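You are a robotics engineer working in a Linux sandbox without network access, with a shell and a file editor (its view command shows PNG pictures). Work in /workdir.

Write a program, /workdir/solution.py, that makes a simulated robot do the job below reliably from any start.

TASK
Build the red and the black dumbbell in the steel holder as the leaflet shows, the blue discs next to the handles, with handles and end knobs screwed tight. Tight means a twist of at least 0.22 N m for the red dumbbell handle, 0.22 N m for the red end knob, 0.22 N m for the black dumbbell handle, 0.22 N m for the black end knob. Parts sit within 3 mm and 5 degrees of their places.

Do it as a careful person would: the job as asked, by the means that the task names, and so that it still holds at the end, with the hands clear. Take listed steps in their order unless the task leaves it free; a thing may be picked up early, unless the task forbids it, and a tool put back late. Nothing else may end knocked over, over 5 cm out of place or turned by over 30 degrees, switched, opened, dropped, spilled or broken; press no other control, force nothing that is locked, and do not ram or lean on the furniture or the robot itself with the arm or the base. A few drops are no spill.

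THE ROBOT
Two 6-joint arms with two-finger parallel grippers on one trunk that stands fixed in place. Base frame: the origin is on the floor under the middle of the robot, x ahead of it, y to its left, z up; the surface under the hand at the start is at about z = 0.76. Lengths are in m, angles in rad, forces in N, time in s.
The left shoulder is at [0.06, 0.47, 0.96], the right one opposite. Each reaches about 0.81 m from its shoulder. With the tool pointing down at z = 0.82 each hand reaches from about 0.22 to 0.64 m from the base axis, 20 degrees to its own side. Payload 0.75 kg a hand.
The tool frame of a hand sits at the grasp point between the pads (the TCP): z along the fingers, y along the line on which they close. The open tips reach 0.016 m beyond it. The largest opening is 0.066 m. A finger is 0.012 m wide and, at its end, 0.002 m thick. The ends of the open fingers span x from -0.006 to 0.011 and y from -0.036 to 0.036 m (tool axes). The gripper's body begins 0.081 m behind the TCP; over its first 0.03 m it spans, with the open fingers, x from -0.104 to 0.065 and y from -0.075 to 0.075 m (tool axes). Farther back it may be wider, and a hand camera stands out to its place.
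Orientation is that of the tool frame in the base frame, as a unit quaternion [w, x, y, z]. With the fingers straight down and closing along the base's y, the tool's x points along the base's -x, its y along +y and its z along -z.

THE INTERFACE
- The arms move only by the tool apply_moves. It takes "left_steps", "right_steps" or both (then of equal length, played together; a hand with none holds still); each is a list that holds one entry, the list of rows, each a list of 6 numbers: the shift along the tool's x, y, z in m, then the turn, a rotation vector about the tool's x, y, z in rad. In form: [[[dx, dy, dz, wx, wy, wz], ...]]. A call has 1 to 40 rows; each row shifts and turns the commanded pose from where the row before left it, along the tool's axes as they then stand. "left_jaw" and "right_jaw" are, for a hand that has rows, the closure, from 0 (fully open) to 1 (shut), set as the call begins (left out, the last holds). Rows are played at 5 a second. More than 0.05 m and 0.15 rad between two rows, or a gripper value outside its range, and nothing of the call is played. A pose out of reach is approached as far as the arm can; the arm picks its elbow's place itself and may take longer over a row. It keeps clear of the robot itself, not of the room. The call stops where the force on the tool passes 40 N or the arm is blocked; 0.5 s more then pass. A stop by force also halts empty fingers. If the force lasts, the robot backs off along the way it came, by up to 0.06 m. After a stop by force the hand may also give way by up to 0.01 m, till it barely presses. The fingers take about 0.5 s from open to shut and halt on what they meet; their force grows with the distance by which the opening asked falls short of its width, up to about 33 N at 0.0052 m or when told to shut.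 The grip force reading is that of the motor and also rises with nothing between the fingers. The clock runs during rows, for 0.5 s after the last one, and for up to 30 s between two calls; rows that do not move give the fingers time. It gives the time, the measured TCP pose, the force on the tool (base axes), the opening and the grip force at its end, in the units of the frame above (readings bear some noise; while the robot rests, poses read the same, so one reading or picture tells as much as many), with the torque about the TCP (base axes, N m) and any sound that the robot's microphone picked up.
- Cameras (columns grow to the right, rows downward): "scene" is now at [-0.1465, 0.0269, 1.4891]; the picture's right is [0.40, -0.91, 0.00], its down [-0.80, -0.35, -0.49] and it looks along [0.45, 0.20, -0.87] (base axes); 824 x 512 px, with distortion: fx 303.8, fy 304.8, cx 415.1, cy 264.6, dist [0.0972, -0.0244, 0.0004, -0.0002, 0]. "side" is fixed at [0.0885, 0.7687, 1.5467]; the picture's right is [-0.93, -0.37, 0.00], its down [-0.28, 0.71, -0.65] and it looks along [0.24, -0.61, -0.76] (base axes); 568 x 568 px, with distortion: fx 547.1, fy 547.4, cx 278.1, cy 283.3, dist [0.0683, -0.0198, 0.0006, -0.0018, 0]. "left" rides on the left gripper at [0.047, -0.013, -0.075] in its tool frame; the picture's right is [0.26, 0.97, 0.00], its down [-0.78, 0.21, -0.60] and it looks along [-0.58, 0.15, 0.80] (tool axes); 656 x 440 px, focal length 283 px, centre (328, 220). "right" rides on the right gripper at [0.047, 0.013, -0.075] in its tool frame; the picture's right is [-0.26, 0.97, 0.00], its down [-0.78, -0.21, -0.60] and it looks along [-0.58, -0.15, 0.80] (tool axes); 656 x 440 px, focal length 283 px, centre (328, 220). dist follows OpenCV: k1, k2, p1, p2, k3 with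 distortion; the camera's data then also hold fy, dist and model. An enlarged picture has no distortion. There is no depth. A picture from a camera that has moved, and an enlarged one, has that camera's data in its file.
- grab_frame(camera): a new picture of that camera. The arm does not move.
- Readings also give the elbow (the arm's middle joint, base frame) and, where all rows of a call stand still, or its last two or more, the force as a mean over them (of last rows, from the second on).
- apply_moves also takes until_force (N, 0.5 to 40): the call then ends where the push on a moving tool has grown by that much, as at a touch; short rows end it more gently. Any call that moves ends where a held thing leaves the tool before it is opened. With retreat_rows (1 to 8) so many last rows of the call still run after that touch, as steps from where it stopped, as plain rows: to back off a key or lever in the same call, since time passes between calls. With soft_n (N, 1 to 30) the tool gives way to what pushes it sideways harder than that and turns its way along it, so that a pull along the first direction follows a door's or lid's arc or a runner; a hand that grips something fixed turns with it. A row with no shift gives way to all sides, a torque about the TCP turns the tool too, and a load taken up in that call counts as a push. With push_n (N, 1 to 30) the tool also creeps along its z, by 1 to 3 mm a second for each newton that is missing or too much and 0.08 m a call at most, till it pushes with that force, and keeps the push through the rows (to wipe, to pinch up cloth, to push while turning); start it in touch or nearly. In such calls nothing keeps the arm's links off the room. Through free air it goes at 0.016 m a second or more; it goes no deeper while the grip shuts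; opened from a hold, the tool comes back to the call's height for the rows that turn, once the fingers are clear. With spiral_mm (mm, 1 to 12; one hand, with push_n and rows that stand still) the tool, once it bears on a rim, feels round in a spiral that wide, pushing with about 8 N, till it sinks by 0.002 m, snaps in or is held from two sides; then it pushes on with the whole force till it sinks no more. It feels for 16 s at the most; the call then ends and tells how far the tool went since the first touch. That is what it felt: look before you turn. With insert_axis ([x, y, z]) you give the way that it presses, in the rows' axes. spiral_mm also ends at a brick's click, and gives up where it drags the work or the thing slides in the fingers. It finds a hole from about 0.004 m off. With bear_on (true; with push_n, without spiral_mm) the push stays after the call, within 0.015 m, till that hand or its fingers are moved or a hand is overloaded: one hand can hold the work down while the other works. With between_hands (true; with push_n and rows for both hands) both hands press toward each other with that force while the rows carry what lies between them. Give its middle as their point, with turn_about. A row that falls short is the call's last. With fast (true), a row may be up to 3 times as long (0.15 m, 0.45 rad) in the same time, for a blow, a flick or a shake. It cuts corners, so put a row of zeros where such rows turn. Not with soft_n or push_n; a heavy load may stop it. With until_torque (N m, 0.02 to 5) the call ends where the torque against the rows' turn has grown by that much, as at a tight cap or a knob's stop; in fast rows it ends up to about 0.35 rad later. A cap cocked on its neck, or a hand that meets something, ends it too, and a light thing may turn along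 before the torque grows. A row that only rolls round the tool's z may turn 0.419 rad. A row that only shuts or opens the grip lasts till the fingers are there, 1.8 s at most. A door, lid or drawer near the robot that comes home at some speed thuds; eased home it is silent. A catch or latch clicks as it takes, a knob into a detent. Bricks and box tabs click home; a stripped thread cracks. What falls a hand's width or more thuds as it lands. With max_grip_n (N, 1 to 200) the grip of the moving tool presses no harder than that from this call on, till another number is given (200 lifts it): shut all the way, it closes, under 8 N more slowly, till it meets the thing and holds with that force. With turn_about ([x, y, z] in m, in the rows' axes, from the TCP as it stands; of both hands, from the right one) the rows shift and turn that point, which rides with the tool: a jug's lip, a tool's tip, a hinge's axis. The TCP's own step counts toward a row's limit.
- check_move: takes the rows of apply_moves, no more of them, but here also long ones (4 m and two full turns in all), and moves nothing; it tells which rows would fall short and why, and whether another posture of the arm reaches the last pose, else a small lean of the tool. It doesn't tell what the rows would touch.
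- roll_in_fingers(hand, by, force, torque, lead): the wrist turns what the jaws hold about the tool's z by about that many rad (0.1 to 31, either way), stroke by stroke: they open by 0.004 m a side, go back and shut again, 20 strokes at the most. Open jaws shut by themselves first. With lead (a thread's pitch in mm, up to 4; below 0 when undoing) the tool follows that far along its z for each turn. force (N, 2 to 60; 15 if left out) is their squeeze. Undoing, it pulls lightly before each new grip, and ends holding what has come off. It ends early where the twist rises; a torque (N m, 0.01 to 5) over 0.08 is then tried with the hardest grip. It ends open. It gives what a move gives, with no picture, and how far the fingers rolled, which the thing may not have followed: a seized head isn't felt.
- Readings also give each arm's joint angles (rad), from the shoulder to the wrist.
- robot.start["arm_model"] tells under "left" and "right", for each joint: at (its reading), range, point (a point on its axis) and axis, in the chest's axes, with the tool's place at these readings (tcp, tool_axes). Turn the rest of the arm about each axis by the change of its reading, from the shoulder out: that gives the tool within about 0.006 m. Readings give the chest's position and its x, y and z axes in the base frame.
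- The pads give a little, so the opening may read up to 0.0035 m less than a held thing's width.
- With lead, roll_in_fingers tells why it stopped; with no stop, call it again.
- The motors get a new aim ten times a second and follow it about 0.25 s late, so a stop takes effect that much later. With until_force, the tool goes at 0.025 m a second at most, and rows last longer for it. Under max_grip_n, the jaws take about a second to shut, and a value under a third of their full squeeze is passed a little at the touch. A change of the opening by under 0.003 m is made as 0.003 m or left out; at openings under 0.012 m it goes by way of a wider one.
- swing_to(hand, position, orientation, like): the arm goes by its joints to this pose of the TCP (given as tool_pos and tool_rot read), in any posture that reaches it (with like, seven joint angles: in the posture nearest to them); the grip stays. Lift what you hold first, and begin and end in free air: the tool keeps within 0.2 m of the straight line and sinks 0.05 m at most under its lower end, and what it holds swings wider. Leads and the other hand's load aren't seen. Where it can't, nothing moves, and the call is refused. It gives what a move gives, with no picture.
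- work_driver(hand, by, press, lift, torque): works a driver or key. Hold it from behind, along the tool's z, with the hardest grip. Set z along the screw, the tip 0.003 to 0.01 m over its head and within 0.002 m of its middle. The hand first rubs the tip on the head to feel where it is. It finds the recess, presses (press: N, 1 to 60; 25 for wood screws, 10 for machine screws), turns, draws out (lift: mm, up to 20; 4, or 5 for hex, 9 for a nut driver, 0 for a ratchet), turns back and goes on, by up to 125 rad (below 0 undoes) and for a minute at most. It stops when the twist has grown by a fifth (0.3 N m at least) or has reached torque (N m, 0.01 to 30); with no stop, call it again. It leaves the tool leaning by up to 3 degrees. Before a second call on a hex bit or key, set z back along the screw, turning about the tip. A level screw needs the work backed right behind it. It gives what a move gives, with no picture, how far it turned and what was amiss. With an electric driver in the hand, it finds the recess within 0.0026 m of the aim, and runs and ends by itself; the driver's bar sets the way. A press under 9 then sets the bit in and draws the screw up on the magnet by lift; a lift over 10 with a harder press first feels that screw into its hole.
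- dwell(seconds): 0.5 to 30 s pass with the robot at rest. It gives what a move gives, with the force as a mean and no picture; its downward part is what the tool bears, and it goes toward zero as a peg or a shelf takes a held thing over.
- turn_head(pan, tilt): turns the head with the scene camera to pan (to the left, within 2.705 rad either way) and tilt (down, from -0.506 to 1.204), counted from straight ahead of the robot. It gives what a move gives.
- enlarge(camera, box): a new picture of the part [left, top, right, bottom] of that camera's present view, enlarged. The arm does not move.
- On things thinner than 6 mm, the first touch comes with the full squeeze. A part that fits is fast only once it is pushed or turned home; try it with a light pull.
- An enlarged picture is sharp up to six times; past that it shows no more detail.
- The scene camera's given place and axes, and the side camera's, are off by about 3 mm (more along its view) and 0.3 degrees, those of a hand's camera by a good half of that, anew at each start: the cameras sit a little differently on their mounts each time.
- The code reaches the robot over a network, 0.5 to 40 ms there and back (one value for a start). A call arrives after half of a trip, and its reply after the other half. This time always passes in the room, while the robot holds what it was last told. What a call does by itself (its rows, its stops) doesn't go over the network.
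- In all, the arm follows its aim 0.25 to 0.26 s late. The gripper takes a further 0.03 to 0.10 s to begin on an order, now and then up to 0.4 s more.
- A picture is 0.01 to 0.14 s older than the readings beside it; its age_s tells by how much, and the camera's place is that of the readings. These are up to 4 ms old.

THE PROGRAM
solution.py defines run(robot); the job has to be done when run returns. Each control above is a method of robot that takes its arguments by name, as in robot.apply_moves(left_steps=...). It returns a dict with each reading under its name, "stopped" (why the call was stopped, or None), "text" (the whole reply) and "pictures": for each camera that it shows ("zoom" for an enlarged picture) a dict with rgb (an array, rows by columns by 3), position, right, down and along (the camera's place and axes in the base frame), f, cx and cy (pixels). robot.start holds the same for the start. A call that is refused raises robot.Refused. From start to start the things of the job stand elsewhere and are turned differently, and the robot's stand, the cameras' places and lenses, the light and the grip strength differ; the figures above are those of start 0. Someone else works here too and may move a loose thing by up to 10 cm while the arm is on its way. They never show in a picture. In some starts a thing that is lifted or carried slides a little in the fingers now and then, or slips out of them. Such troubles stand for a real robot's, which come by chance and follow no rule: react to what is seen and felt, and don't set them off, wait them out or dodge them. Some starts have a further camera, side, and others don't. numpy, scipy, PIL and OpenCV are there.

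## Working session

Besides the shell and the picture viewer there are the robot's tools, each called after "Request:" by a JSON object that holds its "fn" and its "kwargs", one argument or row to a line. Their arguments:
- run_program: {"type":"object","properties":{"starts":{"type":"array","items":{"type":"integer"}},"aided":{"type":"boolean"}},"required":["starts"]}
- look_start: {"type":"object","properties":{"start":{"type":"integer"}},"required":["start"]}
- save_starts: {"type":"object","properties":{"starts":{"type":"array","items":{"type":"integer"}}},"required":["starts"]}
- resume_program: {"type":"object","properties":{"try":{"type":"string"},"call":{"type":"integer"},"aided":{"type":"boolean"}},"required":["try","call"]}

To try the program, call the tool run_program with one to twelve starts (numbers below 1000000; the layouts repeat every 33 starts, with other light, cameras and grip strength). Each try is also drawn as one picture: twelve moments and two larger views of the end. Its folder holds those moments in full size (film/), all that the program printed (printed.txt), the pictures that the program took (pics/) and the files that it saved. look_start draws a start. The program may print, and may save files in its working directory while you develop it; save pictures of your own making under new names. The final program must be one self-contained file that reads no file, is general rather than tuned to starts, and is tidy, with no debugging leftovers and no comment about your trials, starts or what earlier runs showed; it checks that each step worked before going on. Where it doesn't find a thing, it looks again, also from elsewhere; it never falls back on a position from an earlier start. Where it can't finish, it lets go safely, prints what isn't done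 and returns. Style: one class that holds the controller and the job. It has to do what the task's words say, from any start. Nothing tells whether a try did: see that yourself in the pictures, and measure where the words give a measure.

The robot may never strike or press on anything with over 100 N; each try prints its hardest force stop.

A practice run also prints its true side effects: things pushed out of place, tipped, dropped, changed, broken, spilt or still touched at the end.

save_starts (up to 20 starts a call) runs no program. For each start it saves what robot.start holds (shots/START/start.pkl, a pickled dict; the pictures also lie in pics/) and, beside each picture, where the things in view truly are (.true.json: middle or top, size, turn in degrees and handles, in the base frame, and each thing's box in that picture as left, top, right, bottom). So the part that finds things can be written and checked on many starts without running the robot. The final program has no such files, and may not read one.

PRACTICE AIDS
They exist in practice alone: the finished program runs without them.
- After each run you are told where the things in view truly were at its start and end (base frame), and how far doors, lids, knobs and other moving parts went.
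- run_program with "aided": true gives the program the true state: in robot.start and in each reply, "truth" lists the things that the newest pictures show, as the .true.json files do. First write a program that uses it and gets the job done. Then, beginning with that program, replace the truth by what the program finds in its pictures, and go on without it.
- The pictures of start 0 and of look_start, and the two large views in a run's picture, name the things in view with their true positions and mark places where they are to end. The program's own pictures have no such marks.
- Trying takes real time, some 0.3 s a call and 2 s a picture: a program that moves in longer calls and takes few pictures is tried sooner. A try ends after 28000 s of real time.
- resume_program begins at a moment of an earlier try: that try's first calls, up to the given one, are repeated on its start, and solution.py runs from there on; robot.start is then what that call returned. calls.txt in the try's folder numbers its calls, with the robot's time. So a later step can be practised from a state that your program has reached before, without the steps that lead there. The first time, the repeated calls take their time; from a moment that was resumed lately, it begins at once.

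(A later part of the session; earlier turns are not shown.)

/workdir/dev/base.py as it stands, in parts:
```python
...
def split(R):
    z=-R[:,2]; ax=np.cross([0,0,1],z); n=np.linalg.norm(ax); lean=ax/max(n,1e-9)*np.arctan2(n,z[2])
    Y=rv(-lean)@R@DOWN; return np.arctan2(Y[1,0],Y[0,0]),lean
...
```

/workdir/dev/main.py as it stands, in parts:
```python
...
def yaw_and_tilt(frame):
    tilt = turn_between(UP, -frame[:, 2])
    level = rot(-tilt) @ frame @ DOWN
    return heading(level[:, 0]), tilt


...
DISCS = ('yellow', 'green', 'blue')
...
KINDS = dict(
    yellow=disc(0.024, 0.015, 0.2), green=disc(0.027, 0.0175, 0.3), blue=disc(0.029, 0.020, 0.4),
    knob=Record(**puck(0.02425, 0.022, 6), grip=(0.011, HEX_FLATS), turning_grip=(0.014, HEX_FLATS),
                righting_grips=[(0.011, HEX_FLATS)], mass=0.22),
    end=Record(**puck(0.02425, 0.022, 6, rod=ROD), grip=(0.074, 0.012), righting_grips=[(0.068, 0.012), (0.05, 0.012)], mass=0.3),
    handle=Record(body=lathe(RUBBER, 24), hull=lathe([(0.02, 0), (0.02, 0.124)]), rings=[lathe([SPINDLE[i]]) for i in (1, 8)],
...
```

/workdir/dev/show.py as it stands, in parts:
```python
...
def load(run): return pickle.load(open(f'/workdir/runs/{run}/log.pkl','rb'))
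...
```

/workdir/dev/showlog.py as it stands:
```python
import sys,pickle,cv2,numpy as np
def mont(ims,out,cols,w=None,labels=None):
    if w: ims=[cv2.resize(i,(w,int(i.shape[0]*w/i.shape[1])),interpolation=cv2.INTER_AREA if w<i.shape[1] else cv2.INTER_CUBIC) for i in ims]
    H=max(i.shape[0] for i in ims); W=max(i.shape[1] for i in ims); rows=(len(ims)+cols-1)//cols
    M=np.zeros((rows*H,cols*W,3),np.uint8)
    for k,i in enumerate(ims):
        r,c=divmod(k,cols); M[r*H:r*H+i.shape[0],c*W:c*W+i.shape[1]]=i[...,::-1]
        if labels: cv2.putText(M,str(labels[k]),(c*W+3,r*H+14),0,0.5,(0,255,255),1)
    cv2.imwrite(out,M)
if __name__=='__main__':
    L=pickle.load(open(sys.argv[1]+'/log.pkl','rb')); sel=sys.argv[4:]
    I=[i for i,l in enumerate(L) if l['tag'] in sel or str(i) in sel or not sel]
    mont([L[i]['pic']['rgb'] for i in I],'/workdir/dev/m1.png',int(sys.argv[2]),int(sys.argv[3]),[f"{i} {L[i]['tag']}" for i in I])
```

```bash
cd /workdir; for s in 8 27 13 24 21 3 14 32; do python3 dev/stats.py 031_start$s | grep -v -E '!undo|review holder moved \[0. 0. 0.\]' | cut -c1-170 | head -42; done
```

```text
== 031_start8
#148 t=315 3 black yellow    >> 161 ['heard: thud', 'stopped in row 8 (left hand): the held thing left the tool; the commanded pose is now the measured one']
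    Trouble: the yellow disc of the black dumbbell slipped out of the left hand.
#166 t=349 3 black yellow     inspect yellow disc of the black dumbbell True 0.95 moved [-21.09 -34.12  -0.52] err [-11.53  -6.58  -0.02] tilt 0 0 p 42
#327 t=667 8 red handle locate red handle True 0.80 moved [1.54 5.94 0.16] err None tilt 0 None p 71
    !drop red handle [426.12 510.42 765.99] p 72
    Trouble: the red handle slipped out of the left hand.
#345 t=699 8 red handle     inspect red handle True 0.72 moved [-2.95  0.25  1.3 ] err None tilt 0 None p 73
#447 t=951 9 black handle !drop black handle [275.68 -33.27 790.19] p 86
    Trouble: the black handle slipped out of the left hand.
#486 t=1036 9 black handle     inspect black handle True 0.76 moved [-1.92  4.37 20.9 ] err None tilt 0 None p 87
    lift 16 later hold True 0.84 [ 3.4 -0.2  3.8] [0.  1.3 0. ] p 91
    | align 8 [ 0.1  -0.37  2.11] [-0.18  0.08 | plumb -14 lag 7.8 [-0.54 -0.83]
    lift 16 later hold True 0.84 [ 2.4  0.4 -0.4] [-0.1  0.9 -0. ] p 93
#678 t=1492 12 red green locate green disc of the red dumbbell True 0.90 moved [ 1.47  5.99 -0.78] err None tilt 0 None p 108
    lift 19 later hold True 0.88 [-1.1  0.1  0.1] [ 0.1 -0.2 -0. ] p 111
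#705 t=1548 13 black green | align 3 [-0.14 -0.97 -2.7 ] [-0.19  0.34 | plumb -17 lag 7.6 [ 0.46 -0.63]
#832 t=1823 16 red knob lift 25 first hold True 0.56 [-4.3  0.4 10.3] [ -0.6 -16.6   0.1] p 135
       >> 843 ['heard: thud', 'stopped in row 10 (left hand): the held thing left the tool; the commanded pose is now the measured one']
    Trouble: the red knob slipped out of the left hand.
#848 t=1854 16 red knob     inspect red knob False 0.56 moved [0. 0. 0.] err None tilt 0 None p 137
        inspect red knob True -0.04 moved [-175.71    6.34    4.48] err None tilt 13 None p 139
       stand_up red knob [256.04 341.89 768.48] [-0.2   0.12  0.97]
       >> 866 ['stops so far: 1, the hardest at 45 N', 'stopped in row 3 (left hand): the force on the tool passed its limit at 45 N (the readings are from after the stop
    Trouble: the left arm was stopped: stopped in row 3 (left hand): the force on the tool passed its limit at 45 N (the readings are from after the stop); the commanded 
       >> 867 ['stops so far: 1, the hardest at 45 N']
       >> 868 ['stops so far: 1, the hardest at 45 N']
#870 t=1900 16 red knob    stand_up red knob [256.6  341.96 768.31] [-0.2   0.12  0.97]
       >> 871 ['stops so far: 1, the hardest at 45 N']
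       >> 873 ['stops so far: 1, the hardest at 45 N']
       >> 874 ['stops so far: 1, the hardest at 45 N']
       >> 875 ['stops so far: 1, the hardest at 45 N']
       >> 876 ['stops so far: 1, the hardest at 45 N']
       >> 877 ['stops so far: 1, the hardest at 45 N']
       >> 878 ['stops so far: 1, the hardest at 45 N']
       >> 879 ['stops so far: 1, the hardest at 45 N']
    lift 27 first hold True 0.91 [-0.3  0.1 -0.6] [-0.8 -3.6  0. ] p 143
       >> 881 ['stops so far: 1, the hardest at 45 N']
       >> 883 ['stops so far: 1, the hardest at 45 N']
       >> 884 ['stops so far: 1, the hardest at 45 N']
       >> 885 ['stops so far: 1, the hardest at 45 N']
       >> 886 ['stops so far: 1, the hardest at 45 N']
== 031_start27
#70 t=155 1 black end !drop black end [497.58  31.84 848.81] p 31
    Trouble: the black end slipped out of the left hand.
#116 t=258 1 black end     inspect black end False 0.25 moved [0. 0. 0.] err None tilt 0 None p 32
        inspect black end False 0.34 moved [0. 0. 0.] err None tilt 0 None p 34
        inspect black end True 0.80 moved [-14.31 -19.19  18.63] err [ 2.3  -5.62 -0.95] tilt 74 74 p 35
       stand_up black end [485.15  10.91 782.63] [ 0.09 -0.96  0.28]
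    lift 4 first hold True 0.61 [21.3  0.   4.4] [ 1.5 18.8 -1.2] p 37
    lift 4 later hold True 0.68 [ 0.6 -0.1 -2.8] [1.5 0.1 0. ] p 38
        inspect black end True 0.43 moved [-1.51 -1.27  1.19] err [ 2.44 -5.06  0.69] tilt 0 0 p 40
    | align 5 [ 0.3  -0.6  -1.61] [-0.19 -0.09 | plumb -14 lag 7.4 [ 0.43 -0.5 ]
#205 t=482 2 red yellow lift 7 later hold True 0.93 [ 1.2 -0.  -0.8] [0.3 3.  0. ] p 54
#247 t=569 3 black yellow | align 5 [-0.   -1.15  2.36] [-0.45 -0.06 | plumb -19 lag 7.7 [ 0.62 -1.99]
    | align 5 [-0.77 -0.33 -1.57] [0.3  0.12 0 | plumb -10 lag 7.6 [ 2.2  -1.64]
    lift 8 later hold True 0.92 [ 0.2 -0.  -0.2] [0.1 1.4 0. ] p 61
#325 t=730 5 black green | align 5 [-0.88  0.34 -3.42] [ 0.45 -0.18 | plumb -16 lag 9.0 [ 1.24 -1.96]
#567 t=1306 9 black handle lift 16 first hold True 0.80 [-3.2  0.2  0. ] [-0.2 -1.2  0. ] p 98
#915 t=2103 15 black yellow !drop yellow disc of the black dumbbell [ 339.47  -80.19 1070.47] p 141
       >> 949 ['heard: thud']
    Trouble: the yellow disc of the black dumbbell slipped out of the left hand.
#955 t=2191 15 black yellow     inspect black knob True 0.06 moved [  3.62 -43.81   0.44] err None tilt 0 None p 142
        inspect yellow disc of the black dumbbell True 0.64 moved [1.68 1.21 0.03] err [ 2.3  -4.74  0.53] tilt 0 0 p 143
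#1121 t=2629 17 black knob Trouble: the left hand did not get hold of the black knob.
#1361 t=3260 17 black knob END 1383 cpu 120 [9, 9]
== 031_start13
#216 t=468 5 black green !drop green disc of the black dumbbell [339.56 -93.49 824.13] p 51
    Trouble: the green disc of the black dumbbell slipped out of the right hand.
#235 t=506 5 black green     inspect green disc of the black dumbbell True 0.73 moved [-1.22 -2.4  19.59] err [ 2.81 -3.89 -0.66] tilt 0 0 p 52
#351 t=749 8 red handle !drop red handle [390.5  255.73 878.1 ] p 75
    Trouble: the red handle slipped out of the left hand.
#375 t=794 8 red handle     inspect red handle True 0.62 moved [13.79 -3.7  26.63] err [-1.38 -2.26  0.49] tilt 94 95 p 76
       stand_up red handle [403.88 252.2  790.63] [ 0.89 -0.46 -0.07]
    lift 13 first hold True 0.65 [-58.6   0.4  39.9] [  0.1 -34.1  -0. ] p 78
    lift 13 later hold True 0.85 [-0.3 -0.  -1.2] [-0.3 -1.1  0. ] p 79
        inspect red handle True 0.84 moved [-0.73  0.48  0.5 ] err [ 3.41 -5.21 -0.  ] tilt 0 0 p 81
#509 t=1128 9 black handle lift 16 later hold True 0.82 [ 2.   0.3 -0.6] [-0.1  0.8 -0. ] p 98
    | align 3 [ 0.01 -0.61 -1.6 ] [ 0.07 -0.12 | plumb -10 lag 7.1 [ 1.86 -1.33]
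    lift 16 later hold True 0.86 [ 1.6  0.4 -0.4] [-0.1  0.6 -0. ] p 100
#781 t=1761 14 red yellow !drop yellow disc of the red dumbbell [ 403.79  256.38 1074.54] p 127
       >> 795 ['heard: thud']
    Trouble: the yellow disc of the red dumbbell slipped out of the left hand.
#801 t=1805 14 red yellow     inspect yellow disc of the red dumbbell False 0.91 moved [0. 0. 0.] err None tilt 0 None p 128
        inspect yellow disc of the red dumbbell True 0.98 moved [60.58 25.58 -4.75] err [ 3.66 -5.13 -0.25] tilt 0 0 p 130
#1140 t=2680 17 black knob END 1160 cpu 101 [9, 9]
== 031_start24
#72 t=160 1 black end locate black end True 0.57 moved [ 0.78 -2.06 -1.92] err [ 0.9   1.14 -2.42] tilt 0 0 p 29
    | align 3 [-0.26 -0.98 -2.26] [ 0.1  -0.11 | plumb -13 lag 7.5 [ 0.83 -0.75]
#298 t=628 7 black blue | align 1 [-0.4   0.01  0.17] [-0.19 -0.35 | plumb -12 lag 8.0 [ 1.27 -1.  ]
#326 t=680 8 red handle lift 11 first hold True 0.66 [-1.5  0.   4.7] [ 0.1 -0.9 -0. ] p 68
    lift 11 later hold True 0.85 [ 0.3 -0.  -4.4] [0.  0.3 0. ] p 70
#609 t=1370 12 red green    >> 620 ['stopped in row 4 (left hand): the held thing left the tool; the commanded pose is now the measured one']
    Trouble: the green disc of the red dumbbell slipped out of the left hand.
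#625 t=1400 12 red green     inspect green disc of the red dumbbell True 0.65 moved [-1.9  -0.35 -0.38] err [ 2.26  2.21 -0.63] tilt 0 0 p 99
#892 t=2022 17 black knob !drop black knob [443.47 -27.97 770.71] p 135
    Trouble: the black knob slipped out of the right hand.
#912 t=2065 17 black knob     inspect black knob True 0.03 moved [ 2.49  0.17 -1.33] err None tilt 0 None p 136
#1117 t=2602 17 black knob END 1136 cpu 87 [9, 9]
== 031_start21
#597 t=1375 11 black blue !drop blue disc of the black dumbbell [325.51  24.99 872.25] p 93
       >> 611 ['heard: thud']
    Trouble: the blue disc of the black dumbbell slipped out of the left hand.
#617 t=1418 11 black blue     inspect blue disc of the black dumbbell True 0.55 moved [-0.56 -0.91 -0.13] err [-8.76  0.16 -0.13] tilt 0 0 p 94
#686 t=1576 13 black green | align 4 [-0.61  0.17 -1.69] [-0.11  0.27 | plumb -18 lag 8.2 [ 1.31 -2.58]
#1048 t=2484 17 black knob END 1068 cpu 81 [9, 9]
== 031_start3
#348 t=740 8 red handle | align 4 [-0.61  0.77  0.58] [-0.02 -0.19 | plumb -13 lag 8.0 [ 0.99 -0.99]
    lift 12 later hold True 0.84 [ 1.7  0.1 -0. ] [-0.   0.7 -0. ] p 75
#475 t=1056 9 black handle !drop black handle [339.7  -33.74 798.56] p 84
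    Trouble: the black handle slipped out of the left hand.
#515 t=1144 9 black handle     inspect black handle True 0.81 moved [-2.36  2.66 20.69] err None tilt 0 None p 85
#985 t=2275 17 black knob | align 5 [ 0.37 -0.2  -1.88] [0.04 0.27 0 | plumb -21 lag 8.6 [ 0.45 -1.29]
#1124 t=2650 17 black knob END 1144 cpu 83 [9, 9]
== 031_start30
#49 t=118 0 red end locate red end False 0.28 moved [0. 0. 0.] err None tilt 0 None p 24
    Trouble: the red end is not where it was expected.
#77 t=184 0 red end     inspect red end True 0.88 moved [ 12.53 -40.26  12.37] err [-1.77  4.31  0.21] tilt 102 102 p 26
       stand_up red end [291.79   4.71 796.37] [-0.08 -0.98 -0.21]
    | align 10 [-1.2   0.96 -0.78] [ 0.22 -0.0 | plumb -7 lag 7.1 [0.69 0.09]
    Trouble: the right hand did not get hold of the red end.
#103 t=260 0 red end    stand_up red end [291.98   3.22 796.01] [-0.08 -0.97 -0.21]
    locate red end False 0.30 moved [0. 0. 0.] err None tilt 102 None p 29
    Trouble: the red end is not where it was expected.
#109 t=276 0 red end     inspect red end True 0.71 moved [ 50.2  -14.61 -16.07] err [ 0.54  3.48 -3.12] tilt 93 90 p 31
       stand_up red end [342.18 -11.39 779.94] [-0.67 -0.74 -0.05]
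    Trouble: the right hand did not get hold of the red end.
#125 t=324 0 red end    stand_up red end [341.66 -12.81 780.89] [-0.69 -0.73 -0.  ]
    Trouble: the right hand did not get hold of the red end.
#140 t=362 0 red end    stand_up red end [341.6  -12.6  780.94] [-0.67 -0.74 -0.01]
    Trouble: the right hand did not get hold of the red end.
#153 t=393 0 red end    stand_up red end [341.53 -12.85 780.78] [-0.68 -0.74 -0.  ]
    Trouble: the right hand did not get hold of the red end.
    Giving up: the right hand did not get hold of the red end.
    Not done on the red dumbbell: end, yellow, green, blue, handle, blue, green, yellow, knob
    Not done on the black dumbbell: end, yellow, green, blue, handle, blue, green, yellow, knob
    END 166 cpu 60 [0, 0]
== 031_start31
#71 t=158 1 black end !drop black end [331.21  23.59 787.95] p 29
    Trouble: the black end slipped out of the right hand.
#96 t=210 1 black end     inspect blue disc of the black dumbbell False 0.83 moved [0. 0. 0.] err [-3.02  2.05  0.  ] tilt 0 0 p 30
        inspect blue disc of the black dumbbell False 0.83 moved [0. 0. 0.] err [-3.02  2.05  0.  ] tilt 0 0 p 32
        inspect blue disc of the black dumbbell False 0.83 moved [0. 0. 0.] err [-3.02  2.05  0.  ] tilt 0 0 p 33
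        inspect blue disc of the black dumbbell False 0.83 moved [0. 0. 0.] err [-3.02  2.05  0.  ] tilt 0 0 p 36
        inspect blue disc of the black dumbbell False 0.83 moved [0. 0. 0.] err [-3.02  2.05  0.  ] tilt 0 0 p 37
        inspect blue disc of the black dumbbell False 0.83 moved [0. 0. 0.] err [-3.02  2.05  0.  ] tilt 0 0 p 38
        inspect blue disc of the black dumbbell False 0.83 moved [0. 0. 0.] err [-3.02  2.05  0.  ] tilt 0 0 p 39
        inspect black end True 0.60 moved [-1.37 -2.3  20.73] err [-3.24  2.23  0.23] tilt 0 0 p 44
== 031_start14
#424 t=946 9 black handle lift 13 later hold True 0.82 [-0.2  0.3  2.1] [-0.1 -0.1 -0. ] p 81
#890 t=2078 17 black knob | align 4 [-0.33 -0.52 -3.26] [-0.11  0.15 | plumb -20 lag 9.0 [2.1  2.33]
    | align 6 [ 0.4   1.2  -3.23] [ 0.09  0.   | plumb -20 lag 8.0 [ 1.54 -2.38]
#1034 t=2471 17 black knob END 1053 cpu 78 [9, 9]
== 031_start32
#78 t=186 1 black end lift 2 first hold True 0.90 [-1.2 -0.   7.5] [-0.6 -0.4  1.8] p 27
#150 t=337 3 black yellow    >> 169 ['stopped in row 4 (left hand): the held thing left the tool; the commanded pose is now the measured one']
    Trouble: the yellow disc of the black dumbbell slipped out of the left hand.
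#174 t=389 3 black yellow     inspect yellow disc of the black dumbbell True 0.65 moved [-2.75 -0.33  6.44] err [ 3.97 -0.69 -0.36] tilt 16 16 p 42
       stand_up yellow disc of the black dumbbell [366.17 -23.44 770.44] [-0.16  0.23  0.96]
        inspect yellow disc of the black dumbbell True 0.78 moved [0.18 1.83 0.36] err [4.32 1.14 0.86] tilt 0 0 p 46
    | align 5 [ 0.01  0.52 -0.04] [ 0.27  0.36 | plumb -12 lag 7.2 [ 2.37 -2.44]
    lift 7 later hold True 0.92 [ 1.7  0.1 -0.8] [-1.3 16.  -0.2] p 52
    | plumb -14 lag 6.0 [ 0.9 -0.8] | plumb -18 lag 18.3 [ 4.52 -3.73]
    | plumb -18 lag 18.3 [ 4.52 -3.73] | plumb -3 lag -1.7 [-5.03  4.93]
#270 t=596 5 black green lift 10 later hold True 0.90 [-0.   0.   1.6] [-0.1 -0.1 -0. ] p 65
#764 t=1769 14 red yellow    >> 773 ['stopped in row 9 (left hand): the held thing left the tool; the commanded pose is now the measured one']
    Trouble: the yellow disc of the red dumbbell slipped out of the left hand.
#778 t=1796 14 red yellow     inspect yellow disc of the red dumbbell True 0.65 moved [-0.   -0.68  0.45] err [4.02 0.58 0.95] tilt 0 0 p 121
#988 t=2324 17 black knob lift 26 later hold True 0.89 [0.6 0.  4.6] [0.2 2.2 0. ] p 145
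#1128 t=2709 17 black knob END 1148 cpu 98 [9, 9]
```

```bash
cd /workdir; awk '/^#848/,/^#870/' runs/031_start8/dev.txt | cut -c1-200; awk '/^#1121/,/^END/' runs/031_start27/dev.txt | cut -c1-170 | grep -v align | head -40; python3 - <<'E'
import sys; sys.path.insert(0,'dev')
from show import *
D=load('031_start8')
for m in D['moves']:
    if 856<=m['n']<=867:
        p,f=m['pose']; y,t=yaw_and_tilt(f); print(m['n'],m['by'],m['by2'],m['arm'],p*1000,'yaw %.0f'%np.degrees(y),np.degrees(t),m['F'],m['held'],'%.1f'%m['t'],m['gap'])
E
python3 dev/show.py 031_start8 3 500 135 139 140
```

```text
#848 t=1854 16 red knob
    inspect red knob False 0.56 moved [0. 0. 0.] err None tilt 0 None p 137
    inspect red knob True -0.04 moved [-175.71    6.34    4.48] err None tilt 13 None p 139
   stand_up red knob [256.04 341.89 768.48] [-0.2   0.12  0.97]
   pick left red knob lean 0 roll 2 cost 0.8
    locate red knob True 0.91 moved [ 0.56  0.07 -0.17] err None tilt 13 None p 140
     align 3 [ 0.29  0.23 -0.32] [ 0.14 -0.23  0.  ]
     plumb -23 lag 3.1 [0.48 0.42]
     plumb -6 lag 6.0 [0.2  0.05]
   >> 866 ['stops so far: 1, the hardest at 45 N', 'stopped in row 3 (left hand): the force on the tool passed its limit at 45 N (the readings are from after the stop); the commanded pose is now the m
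Trouble: the left arm was stopped: stopped in row 3 (left hand): the force on the tool passed its limit at 45 N (the readings are from after the stop); the commanded pose is now the measured one.
   let_go 866 p 141
   >> 867 ['stops so far: 1, the hardest at 45 N']
   >> 868 ['stops so far: 1, the hardest at 45 N']
   review holder moved [0. 0. 0.] p 141
#870 t=1900 16 red knob
#1121 t=2629 17 black knob
   pick right black knob lean 8 roll 25 cost 0.6
    locate black knob True 0.84 moved [ 0.15  0.15 -0.16] err None tilt 0 None p 157
     plumb -21 lag 7.0 [0.48 2.31]
     plumb -10 lag 6.7 [-0.22 -0.78]
     plumb -10 lag 6.2 [0.02 0.2 ]
     plumb 35 lag -1.8 [-0.11 -1.16]
    gap 0.0416
    hold True 0.86 [ 5.35 -0.15 18.47] d [-0.18 -0.13 -0.03] [-0.17  0.18 -0.  ] err None tilt 1.1 None p 158
    hold True 0.88 [ 5.35 -0.14 18.48] d [0.   0.01 0.01] [-0.02 -0.03 -0.  ] err None tilt 1.7 None p 159
     plumb -13 lag 1.2 [0.2  0.38]
     plumb 38 lag -8.1 [-3.58 -3.7 ]
   set_down black knob [337.67 -75.68 764.  ]
   pick left black knob lean 14 roll -2 cost 1.4
    locate black knob True 0.86 moved [-0.05 -1.85 -1.34] err None tilt 0 None p 160
     plumb -23 lag 0.7 [0.8  0.84]
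     plumb 35 lag -9.3 [-0.35  2.43]
    gap 0.0416
    hold True 0.89 [ 4.32  0.21 18.63] d [-0.26  0.22 -0.36] [-0.24 -0.05  0.  ] err None tilt 0.9 None p 161
    tip 0.79 [ 0.53 -0.48  0.  ] p 162
    hold True 0.85 [ 4.3   0.19 18.61] d [-0.02 -0.02 -0.02] [ 0.07 -0.07 -0.  ] err None tilt 9.8 None p 163
     plumb -13 lag 4.3 [ 0.27 -0.82]
     plumb 38 lag -3.4 [ 0.8  -0.47]
    locate black knob True 0.81 moved [-0.09 -0.04  0.16] err None tilt 0 None p 164
Trouble: the left hand did not get hold of the black knob.
   let_go 1311 p 165
   review holder moved [0. 0. 0.] p 165
#1316 t=3175 17 black knob
    locate black knob True 0.81 moved [-0.07 -0.35  0.93] err None tilt 0 None p 166
   >> 1333 ['stopped in row 4 (left hand): the torque grew by the amount asked; the commanded pose is now the measured one']
   >> 1339 ['stopped in row 3 (left hand): the torque grew by the amount asked; the commanded pose is now the measured one']
!undo black knob 1:-0.15 2:-0.18 3:-0.34 5:-0.29 6:-0.36 7:-0.50 8:-0.54 9:-0.49 10:-0.38 11:-0.40 13:-0.23 14:-0.28 15:-0.08 16:-0.13 18:-0.14 19:-0.08
     plumb 36 lag -3.6 [ 0.45 -1.  ]
    locate black knob True 0.85 moved [-0.06 -0.31  0.33] err None tilt 0 None p 167
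#1361 t=3260 17 black knob
    locate black knob True 0.86 moved [ 0.26 -0.33  0.19] err None tilt 0 None p 168
   >> 1371 ['stopped in row 4 (left hand): the torque grew by the amount asked; the commanded pose is now the measured one']
   >> 1377 ['stopped in row 3 (left hand): the torque grew by the amount asked; the commanded pose is now the measured one']
     plumb 37 lag 1.9 [-1.04  0.66]
    locate black knob True 0.87 moved [ 0.03 -0.3   0.6 ] err None tilt 0 None p 169
857 follow follow left [246.62 346.75 832.25] yaw -31 [ 0.45  0.59 -0.  ] [ 0.1  -1.2   2.9   0.05  0.08  0.04] None 1877.0 0.0658
859 follow follow left [253.65 342.63 830.43] yaw -61 [ 0.26  0.36 -0.  ] [-4.4   1.5   1.    0.   -0.07 -0.01] None 1879.2 0.0658
860 follow follow left [254.28 342.52 821.07] yaw -61 [ 0.   -0.02  0.  ] [ 0.   -1.6   2.6   0.02  0.05  0.05] None 1880.2 0.0658
861 align align left [254.11 342.41 809.02] yaw -61 [ 0.11  0.18 -0.  ] [ 0.1  -0.7   3.2   0.02  0.08 -0.03] None 1883.3 0.0658
862 align align left [254.29 342.32 809.91] yaw -61 [ 0.15  0.03 -0.  ] [ 1.3   0.5   2.4   0.03  0.08 -0.05] None 1886.4 0.0658
863 align align left [255.41 342.19 809.69] yaw -61 [ 0.14 -0.23  0.  ] [1.   0.   3.3  0.06 0.07 0.04] None 1889.5 0.0658
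864 follow follow left [255.89 342.61 790.1 ] yaw -61 [ 0.31 -0.06  0.  ] [-0.5   2.1  17.1  -0.17  0.63 -0.11] None 1892.7 0.0658
865 follow follow left [256.09 342.66 789.99] yaw -61 [ 0.36 -0.22  0.  ] [-2.3   4.1  35.3  -0.4   1.4  -0.18] None 1893.8 0.066
866 follow follow left [255.9  342.63 790.2 ] yaw -61 [ 0.26 -0.16  0.  ] [-0.3  -0.2   0.4  -0.04  0.01  0.  ] None 1894.7 0.066
867 follow follow left [ 299.49  600.18 1094.74] yaw 0 [-0.68  0.53  0.  ] [-3.7  -2.   -3.2   0.   -0.12 -0.04] None 1898.8 0.0658
```

View /workdir/dev/m1.png

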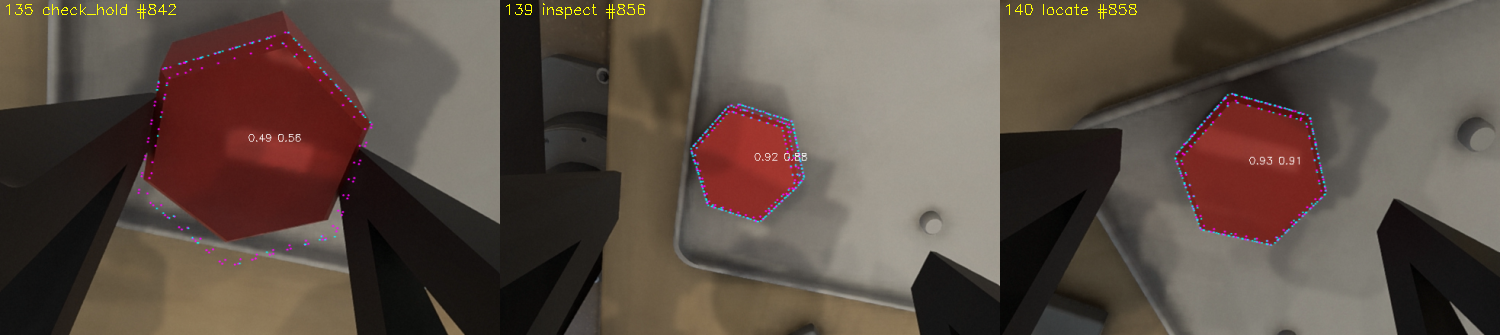

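```bash
cd /workdir; cat > dev/eng.py <<'E'
import sys,glob; sys.path.insert(0,'/workdir/dev')
from show import *
np.set_printoptions(precision=1)
rows=[];F=[]
for run in sorted(sum((glob.glob(f'/workdir/runs/{a}*') for a in sys.argv[1:]),[])):
    M=load(run.split('/')[-1])['moves']
    for i,m in enumerate(M):
        if m['by']=='follow' and m['held'] and M[i-1]['by']=='align': F.append((m['held'],m['F'][2]))
        if m['by']=='release' and m['by2']=='thread' and m['held'] in DISCS:
            j=i
            while M[j]['by']!='align': j-=1
            z0=M[j]['pose'][0][2]
            e=[(z0-M[k]['pose'][0][2])*1000-4 for k in range(j+1,i+2)]
            rows.append((e[-2],run[-10:],m['n'],m['held'],'z%.0f'%(z0*1000),np.array(e),np.array([M[k]['F'][2] for k in range(j+1,i+1)])))
rows.sort(key=lambda r:r[0]); print(len(rows))
for r in rows[:22]: print(*r[1:])
print(np.percentile([r[0] for r in rows],[5,10,25,50]))
for k in KINDS: print(k,np.percentile([f for h,f in F if h==k],[5,50,90,99,100]))
E
python3 dev/eng.py 030 031
```

```text
241
30_start26 273 green z882 [-0.4  5.   4.7  4.8  4.6  4.6] [ 8.8  3.2 14.2 -7.7 -2.1]
031_start7 435 green z883 [4.8 5.2 5.2 5.7 5.6] [ 3.4 13.8 -6.4 -5.1]
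031_start7 307 green z884 [2.4 6.1 8.2 6.2 6.2 6.2] [ 6.9  6.1 15.2 -3.9 -2.1]
031_start7 850 green z1060 [ 5.6 11.4 11.5  7.2  8.4  8.5] [ 1.1  2.6  7.6 -7.9 -1.4]
31_start21 809 yellow z1058 [10.3 13.6 13.9  9.4  9.6  9.6] [-0.1  5.7 12.8 -4.6 -2.8]
30_start29 691 yellow z1056 [5.7 8.5 8.5 9.1 9.8 9. ] [ 0.6  2.7 12.2 -5.4 -3.3]
31_start27 800 blue z1060 [ 5.2 12.  12.3  5.8 10.4 10. ] [-0.7  2.2  5.2 -8.1 -3.3]
31_start27 375 green z883 [ 2.5  4.8 10.9 14.  10.  10.5 10.4] [-0.5 -1.2 -1.1 11.7 -5.1 -2.3]
31_start24 697 green z1058 [ 6.1 13.  12.9  8.5 10.7 10.9] [ 0.1  1.   7.  -6.5 -3.9]
031_start3 789 yellow z1060 [ 8.7 13.2 13.1 11.3 11.5 11.7] [ 1.7  3.3 10.6 -5.7  1. ]
030_start1 668 yellow z1058 [ 6.8 13.8 13.7 10.3 11.8 11.4] [ 1.1  3.8 11.1 -6.7 -3.9]
030_start5 628 yellow z1062 [ 8.  13.6 13.7 11.7 11.8 12. ] [ 0.4  9.  15.3 -4.4 -1.6]
30_start11 197 green z884 [ 1.6  5.5 13.8 14.7 14.3 11.8 11.6] [ 2.7 -1.   0.2  7.8 -4.6 -2.4]
31_start31 835 yellow z1059 [ 8.3 12.1 11.8  9.3 11.9 11.7] [ 3.1  4.7  9.9 -6.6 -6. ]
31_start14 632 green z1058 [ 8.1 13.7 13.9 10.4 12.1 11.9] [-0.3  3.9  9.7 -7.1 -5.5]
30_start25 700 yellow z1061 [ 7.4 14.2 14.2 10.9 12.1 12.3] [ 1.2  3.3  8.4 -6.5 -4.5]
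31_start27 829 green z1062 [11.8 15.2 15.4 12.1 12.2 12.4] [-0.4  4.  10.1 -5.9 -2. ]
030_start5 230 green z886 [ 1.9  7.6 15.4 15.4 13.6 12.3 11.6] [ 0.9 -2.7  2.9  9.5 -4.6 -3.7]
30_start26 197 yellow z887 [ 5.6  8.6 16.4 16.6 13.6 12.5 12.8] [ 0.4 -0.1  7.6 15.8 -2.9 -0.5]
031_start7 774 blue z1066 [ 7.8 12.6 12.6  8.4 12.7 10.5] [ 0.   3.2  7.3 -6.9 -3.1]
30_start28 183 yellow z884 [ 7.4 14.2 14.4 13.6 13.4 13.4] [-0.2  8.9 17.1 -2.7 -1.2]
31_start13 317 blue z883 [ 6.7 13.6 14.1 13.5 13.4 13.1] [-1.4  5.9 21.4 -4.3 -3.5]
[11.8 13.6 27.4 45.5]
yellow [-0.9  0.5  4.   8.7 10.2]
green [-1.5 -0.2  3.4  8.6 11.9]
blue [-2.4 -1.2 -0.   4.7  5.1]
knob [-0.1  4.9 11.3 11.9 12.2]
end [-1.2  2.7 10.8 14.4 14.6]
handle [-2.4 -0.9  5.7 10.1 10.7]
```

```bash
cd /workdir; cat dev/edit.py; cat dev/drops.py; cat dev/plans.py | head -40
```

```text
class Ed:
    def __init__(s,p='/workdir/dev/main.py'): s.p=p; s.s=open(p).read()
    def rep(s,a,b):
        assert s.s.count(a)==1,(s.s.count(a),a); s.s=s.s.replace(a,b)
    def cut(s,start,end,new):
        assert s.s.count(start)==1,(s.s.count(start),start)
        i=s.s.index(start); j=s.s.index(end,i) if end else len(s.s); s.s=s.s[:i]+new+s.s[j:]
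    def method(s,name,new):
        import re
        i=s.s.index('    def %s('%name); m=re.search(r'\n\n(    def |    # ---|\ndef )',s.s[i:]); j=i+m.start()+2 if m else len(s.s)
        s.s=s.s[:i]+(new.strip('\n')+'\n\n' if new else '')+s.s[j:]
    def save(s): open(s.p,'w').write(s.s.rstrip('\n')+'\n')
from wrap import *
def drop(b,arm,rng,low,high):
    part=arm.held.part; p,m=b.pose(arm); share=rng.uniform(.2,.9)
    goal=p+(b.holder.pos-p)*share+np.r_[rng.uniform(-.04,.04,2),0]; goal[2]=TRAY+rng.uniform(low,high)+norm(arm.held.pos)
    yaw=b.bearing(arm,goal)+rng.uniform(-.5,.5); tilt=rng.uniform(.1,.6); a=rng.uniform(0,7); frame=rot(tilt*np.array([np.cos(a),np.sin(a),0]))@tool_frame(yaw)
    while b.clearance(arm,*b.within_reach(arm,goal,frame),b.obstacles())[0]<.03: goal[2]+=.02
    b.travel(arm,goal,frame); p,m=b.pose(arm); print('!drop',part.name,(p+m@arm.held.pos)*1000,'tilt %.0f'%np.degrees(tilt))
    b.command(arm,[arm.aim]*6,jaw=0)
    try: b.command(arm,[arm.aim]*4,jaw=1)
    except RuntimeError as e: print(e)
def recover(b,part):
    for _ in range(6):
        if part.lost: b.seek(part)
        if tilt_of(part.frame)>.1: b.stand_up(part); continue
        way=min((b.posture(arm,part.pos+UP*part.shape.grip[0],.03,lean,b.around(part.pos),b.grip_yaws(part)) for arm in b.arms.values() for lean in LEANS),key=lambda w:w.cost)
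        b.pick(way,part,part.shape.grip); b.set_down(way.arm); return
    raise RuntimeError('no recovery')
def job(b):
    rng=np.random.default_rng(int(b.robot.start['left_tool_pos'][0]*1e4+b.robot.start['right_tool_pos'][1]*1e5+1e6)); b.prepare()
    import main; main.ATTEMPTS=3
    for kind in rng.permutation(['end','handle','knob',rng.choice(DISCS)]):
        part=b.choose(b.towers[rng.choice(['red','black'])],kind); b.mark(part.name)
        try:
            b.let_go()
            way=min((b.posture(arm,part.pos+UP*part.shape.grip[0],.03,lean,b.around(part.pos),b.grip_yaws(part)) for arm in b.arms.values() for lean in LEANS),key=lambda w:w.cost)
            b.pick(way,part,part.shape.grip); drop(b,way.arm,rng,.05,.12 if kind in('end','handle') else .22)
            b.let_go(); b.review(); b.mark('recover',part.name)
            b.persist(recover,b,part); print('!recovered',part.name)
        except RuntimeError as e: print('!failed',part.name,e)
        b.save()
    b.let_go()
import sys,time; sys.path.insert(0,'/workdir/dev')
from cal import *
def parts_from_truth(b,start):
    T=pnp.things(start); H=[t for t in T if 'holder' in t['name']][0]
    b.holder=Record(pos=np.r_[H['centre'][:2],TABLE],frame=rot(UP*np.radians(H['yaw'])))
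    P=[]
    def add(kind,colour,owner,xy,yaw): 
        p=np.r_[xy[:2],TRAY]; P.append(Record(name=f'{owner} {kind}',kind=kind,shape=KINDS[kind],colour=colour,owner=owner,pos=p,slot=p,frame=rot(UP*yaw),lost=False,mounted=False))
    ends={c:[t for t in T if t['name']==c+' dumbbell end'] for c in('red','black')}
    if not all(ends.values()): return None
    for c in ends:
        e=ends[c][0]; yaw=np.radians(e['yaw']); row=rot(UP*yaw)[:,0]; p=np.array(e['centre']); row=row*np.sign(row@(p-b.holder.pos))
        if abs(row[1])<.8: print('row?',row)
        add('end',c,c,p,yaw); add('handle',c,c,p+row*.088,yaw); add('knob',c,c,p-row*.088,yaw)
    for t in T:
        if 'disc' in t['name']:
            k=dict(small='yellow',middle='green',large='blue')[t['name'].split()[0]]
            add(k,k,min(ends,key=lambda c:norm(np.array(ends[c][0]['centre'])-t['centre'])),np.array(t['centre']),0)
    b.parts=P; return len(P)==18
if __name__=='__main__':
  for start in map(int,sys.argv[1:]) if sys.argv[1:] else range(33):
    b=setup(start)
    if not parts_from_truth(b,start): print(start,'incomplete',len(b.parts)); continue
    s=np.sign(b.holder.frame[1,0]); b.towers['red'].side=s; b.towers['black'].side=-s; out=[]; nrel=0; t0=time.time()
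    for kind in LEAFLET:
        for tw in b.towers.values():
            part=b.choose(tw,kind); way,place=b.route(part,tw); o=f'{tw.colour[0]}{kind[:2]}'; worst=way.cost; room=way.room
            if place is not None:
                o+=f"[{way.arm.name[0]}{np.degrees(way.lean):.0f} {way.cost:.1f}{'^' if place[2]>.77 else '_'}]"; part.pos=place; way,place=b.route(part,tw); nrel+=1
                if place is not None: o+='AGAIN'
            worst=max(worst,way.cost); room=min(room,way.room)
            o+=f'{way.arm.name[0]}{np.degrees(way.lean):.0f} {way.cost:.1f} room {room*1000:.0f}'
            if worst>2.2 or room<.008 or sys.argv[1:]: out.append(o)
            part.pos=b.seat(tw)[0]; part.mounted=True; tw.parts.append(part)
    print(start,'relays',nrel,' | '.join(out),'t%.0f'%(time.time()-t0))
```

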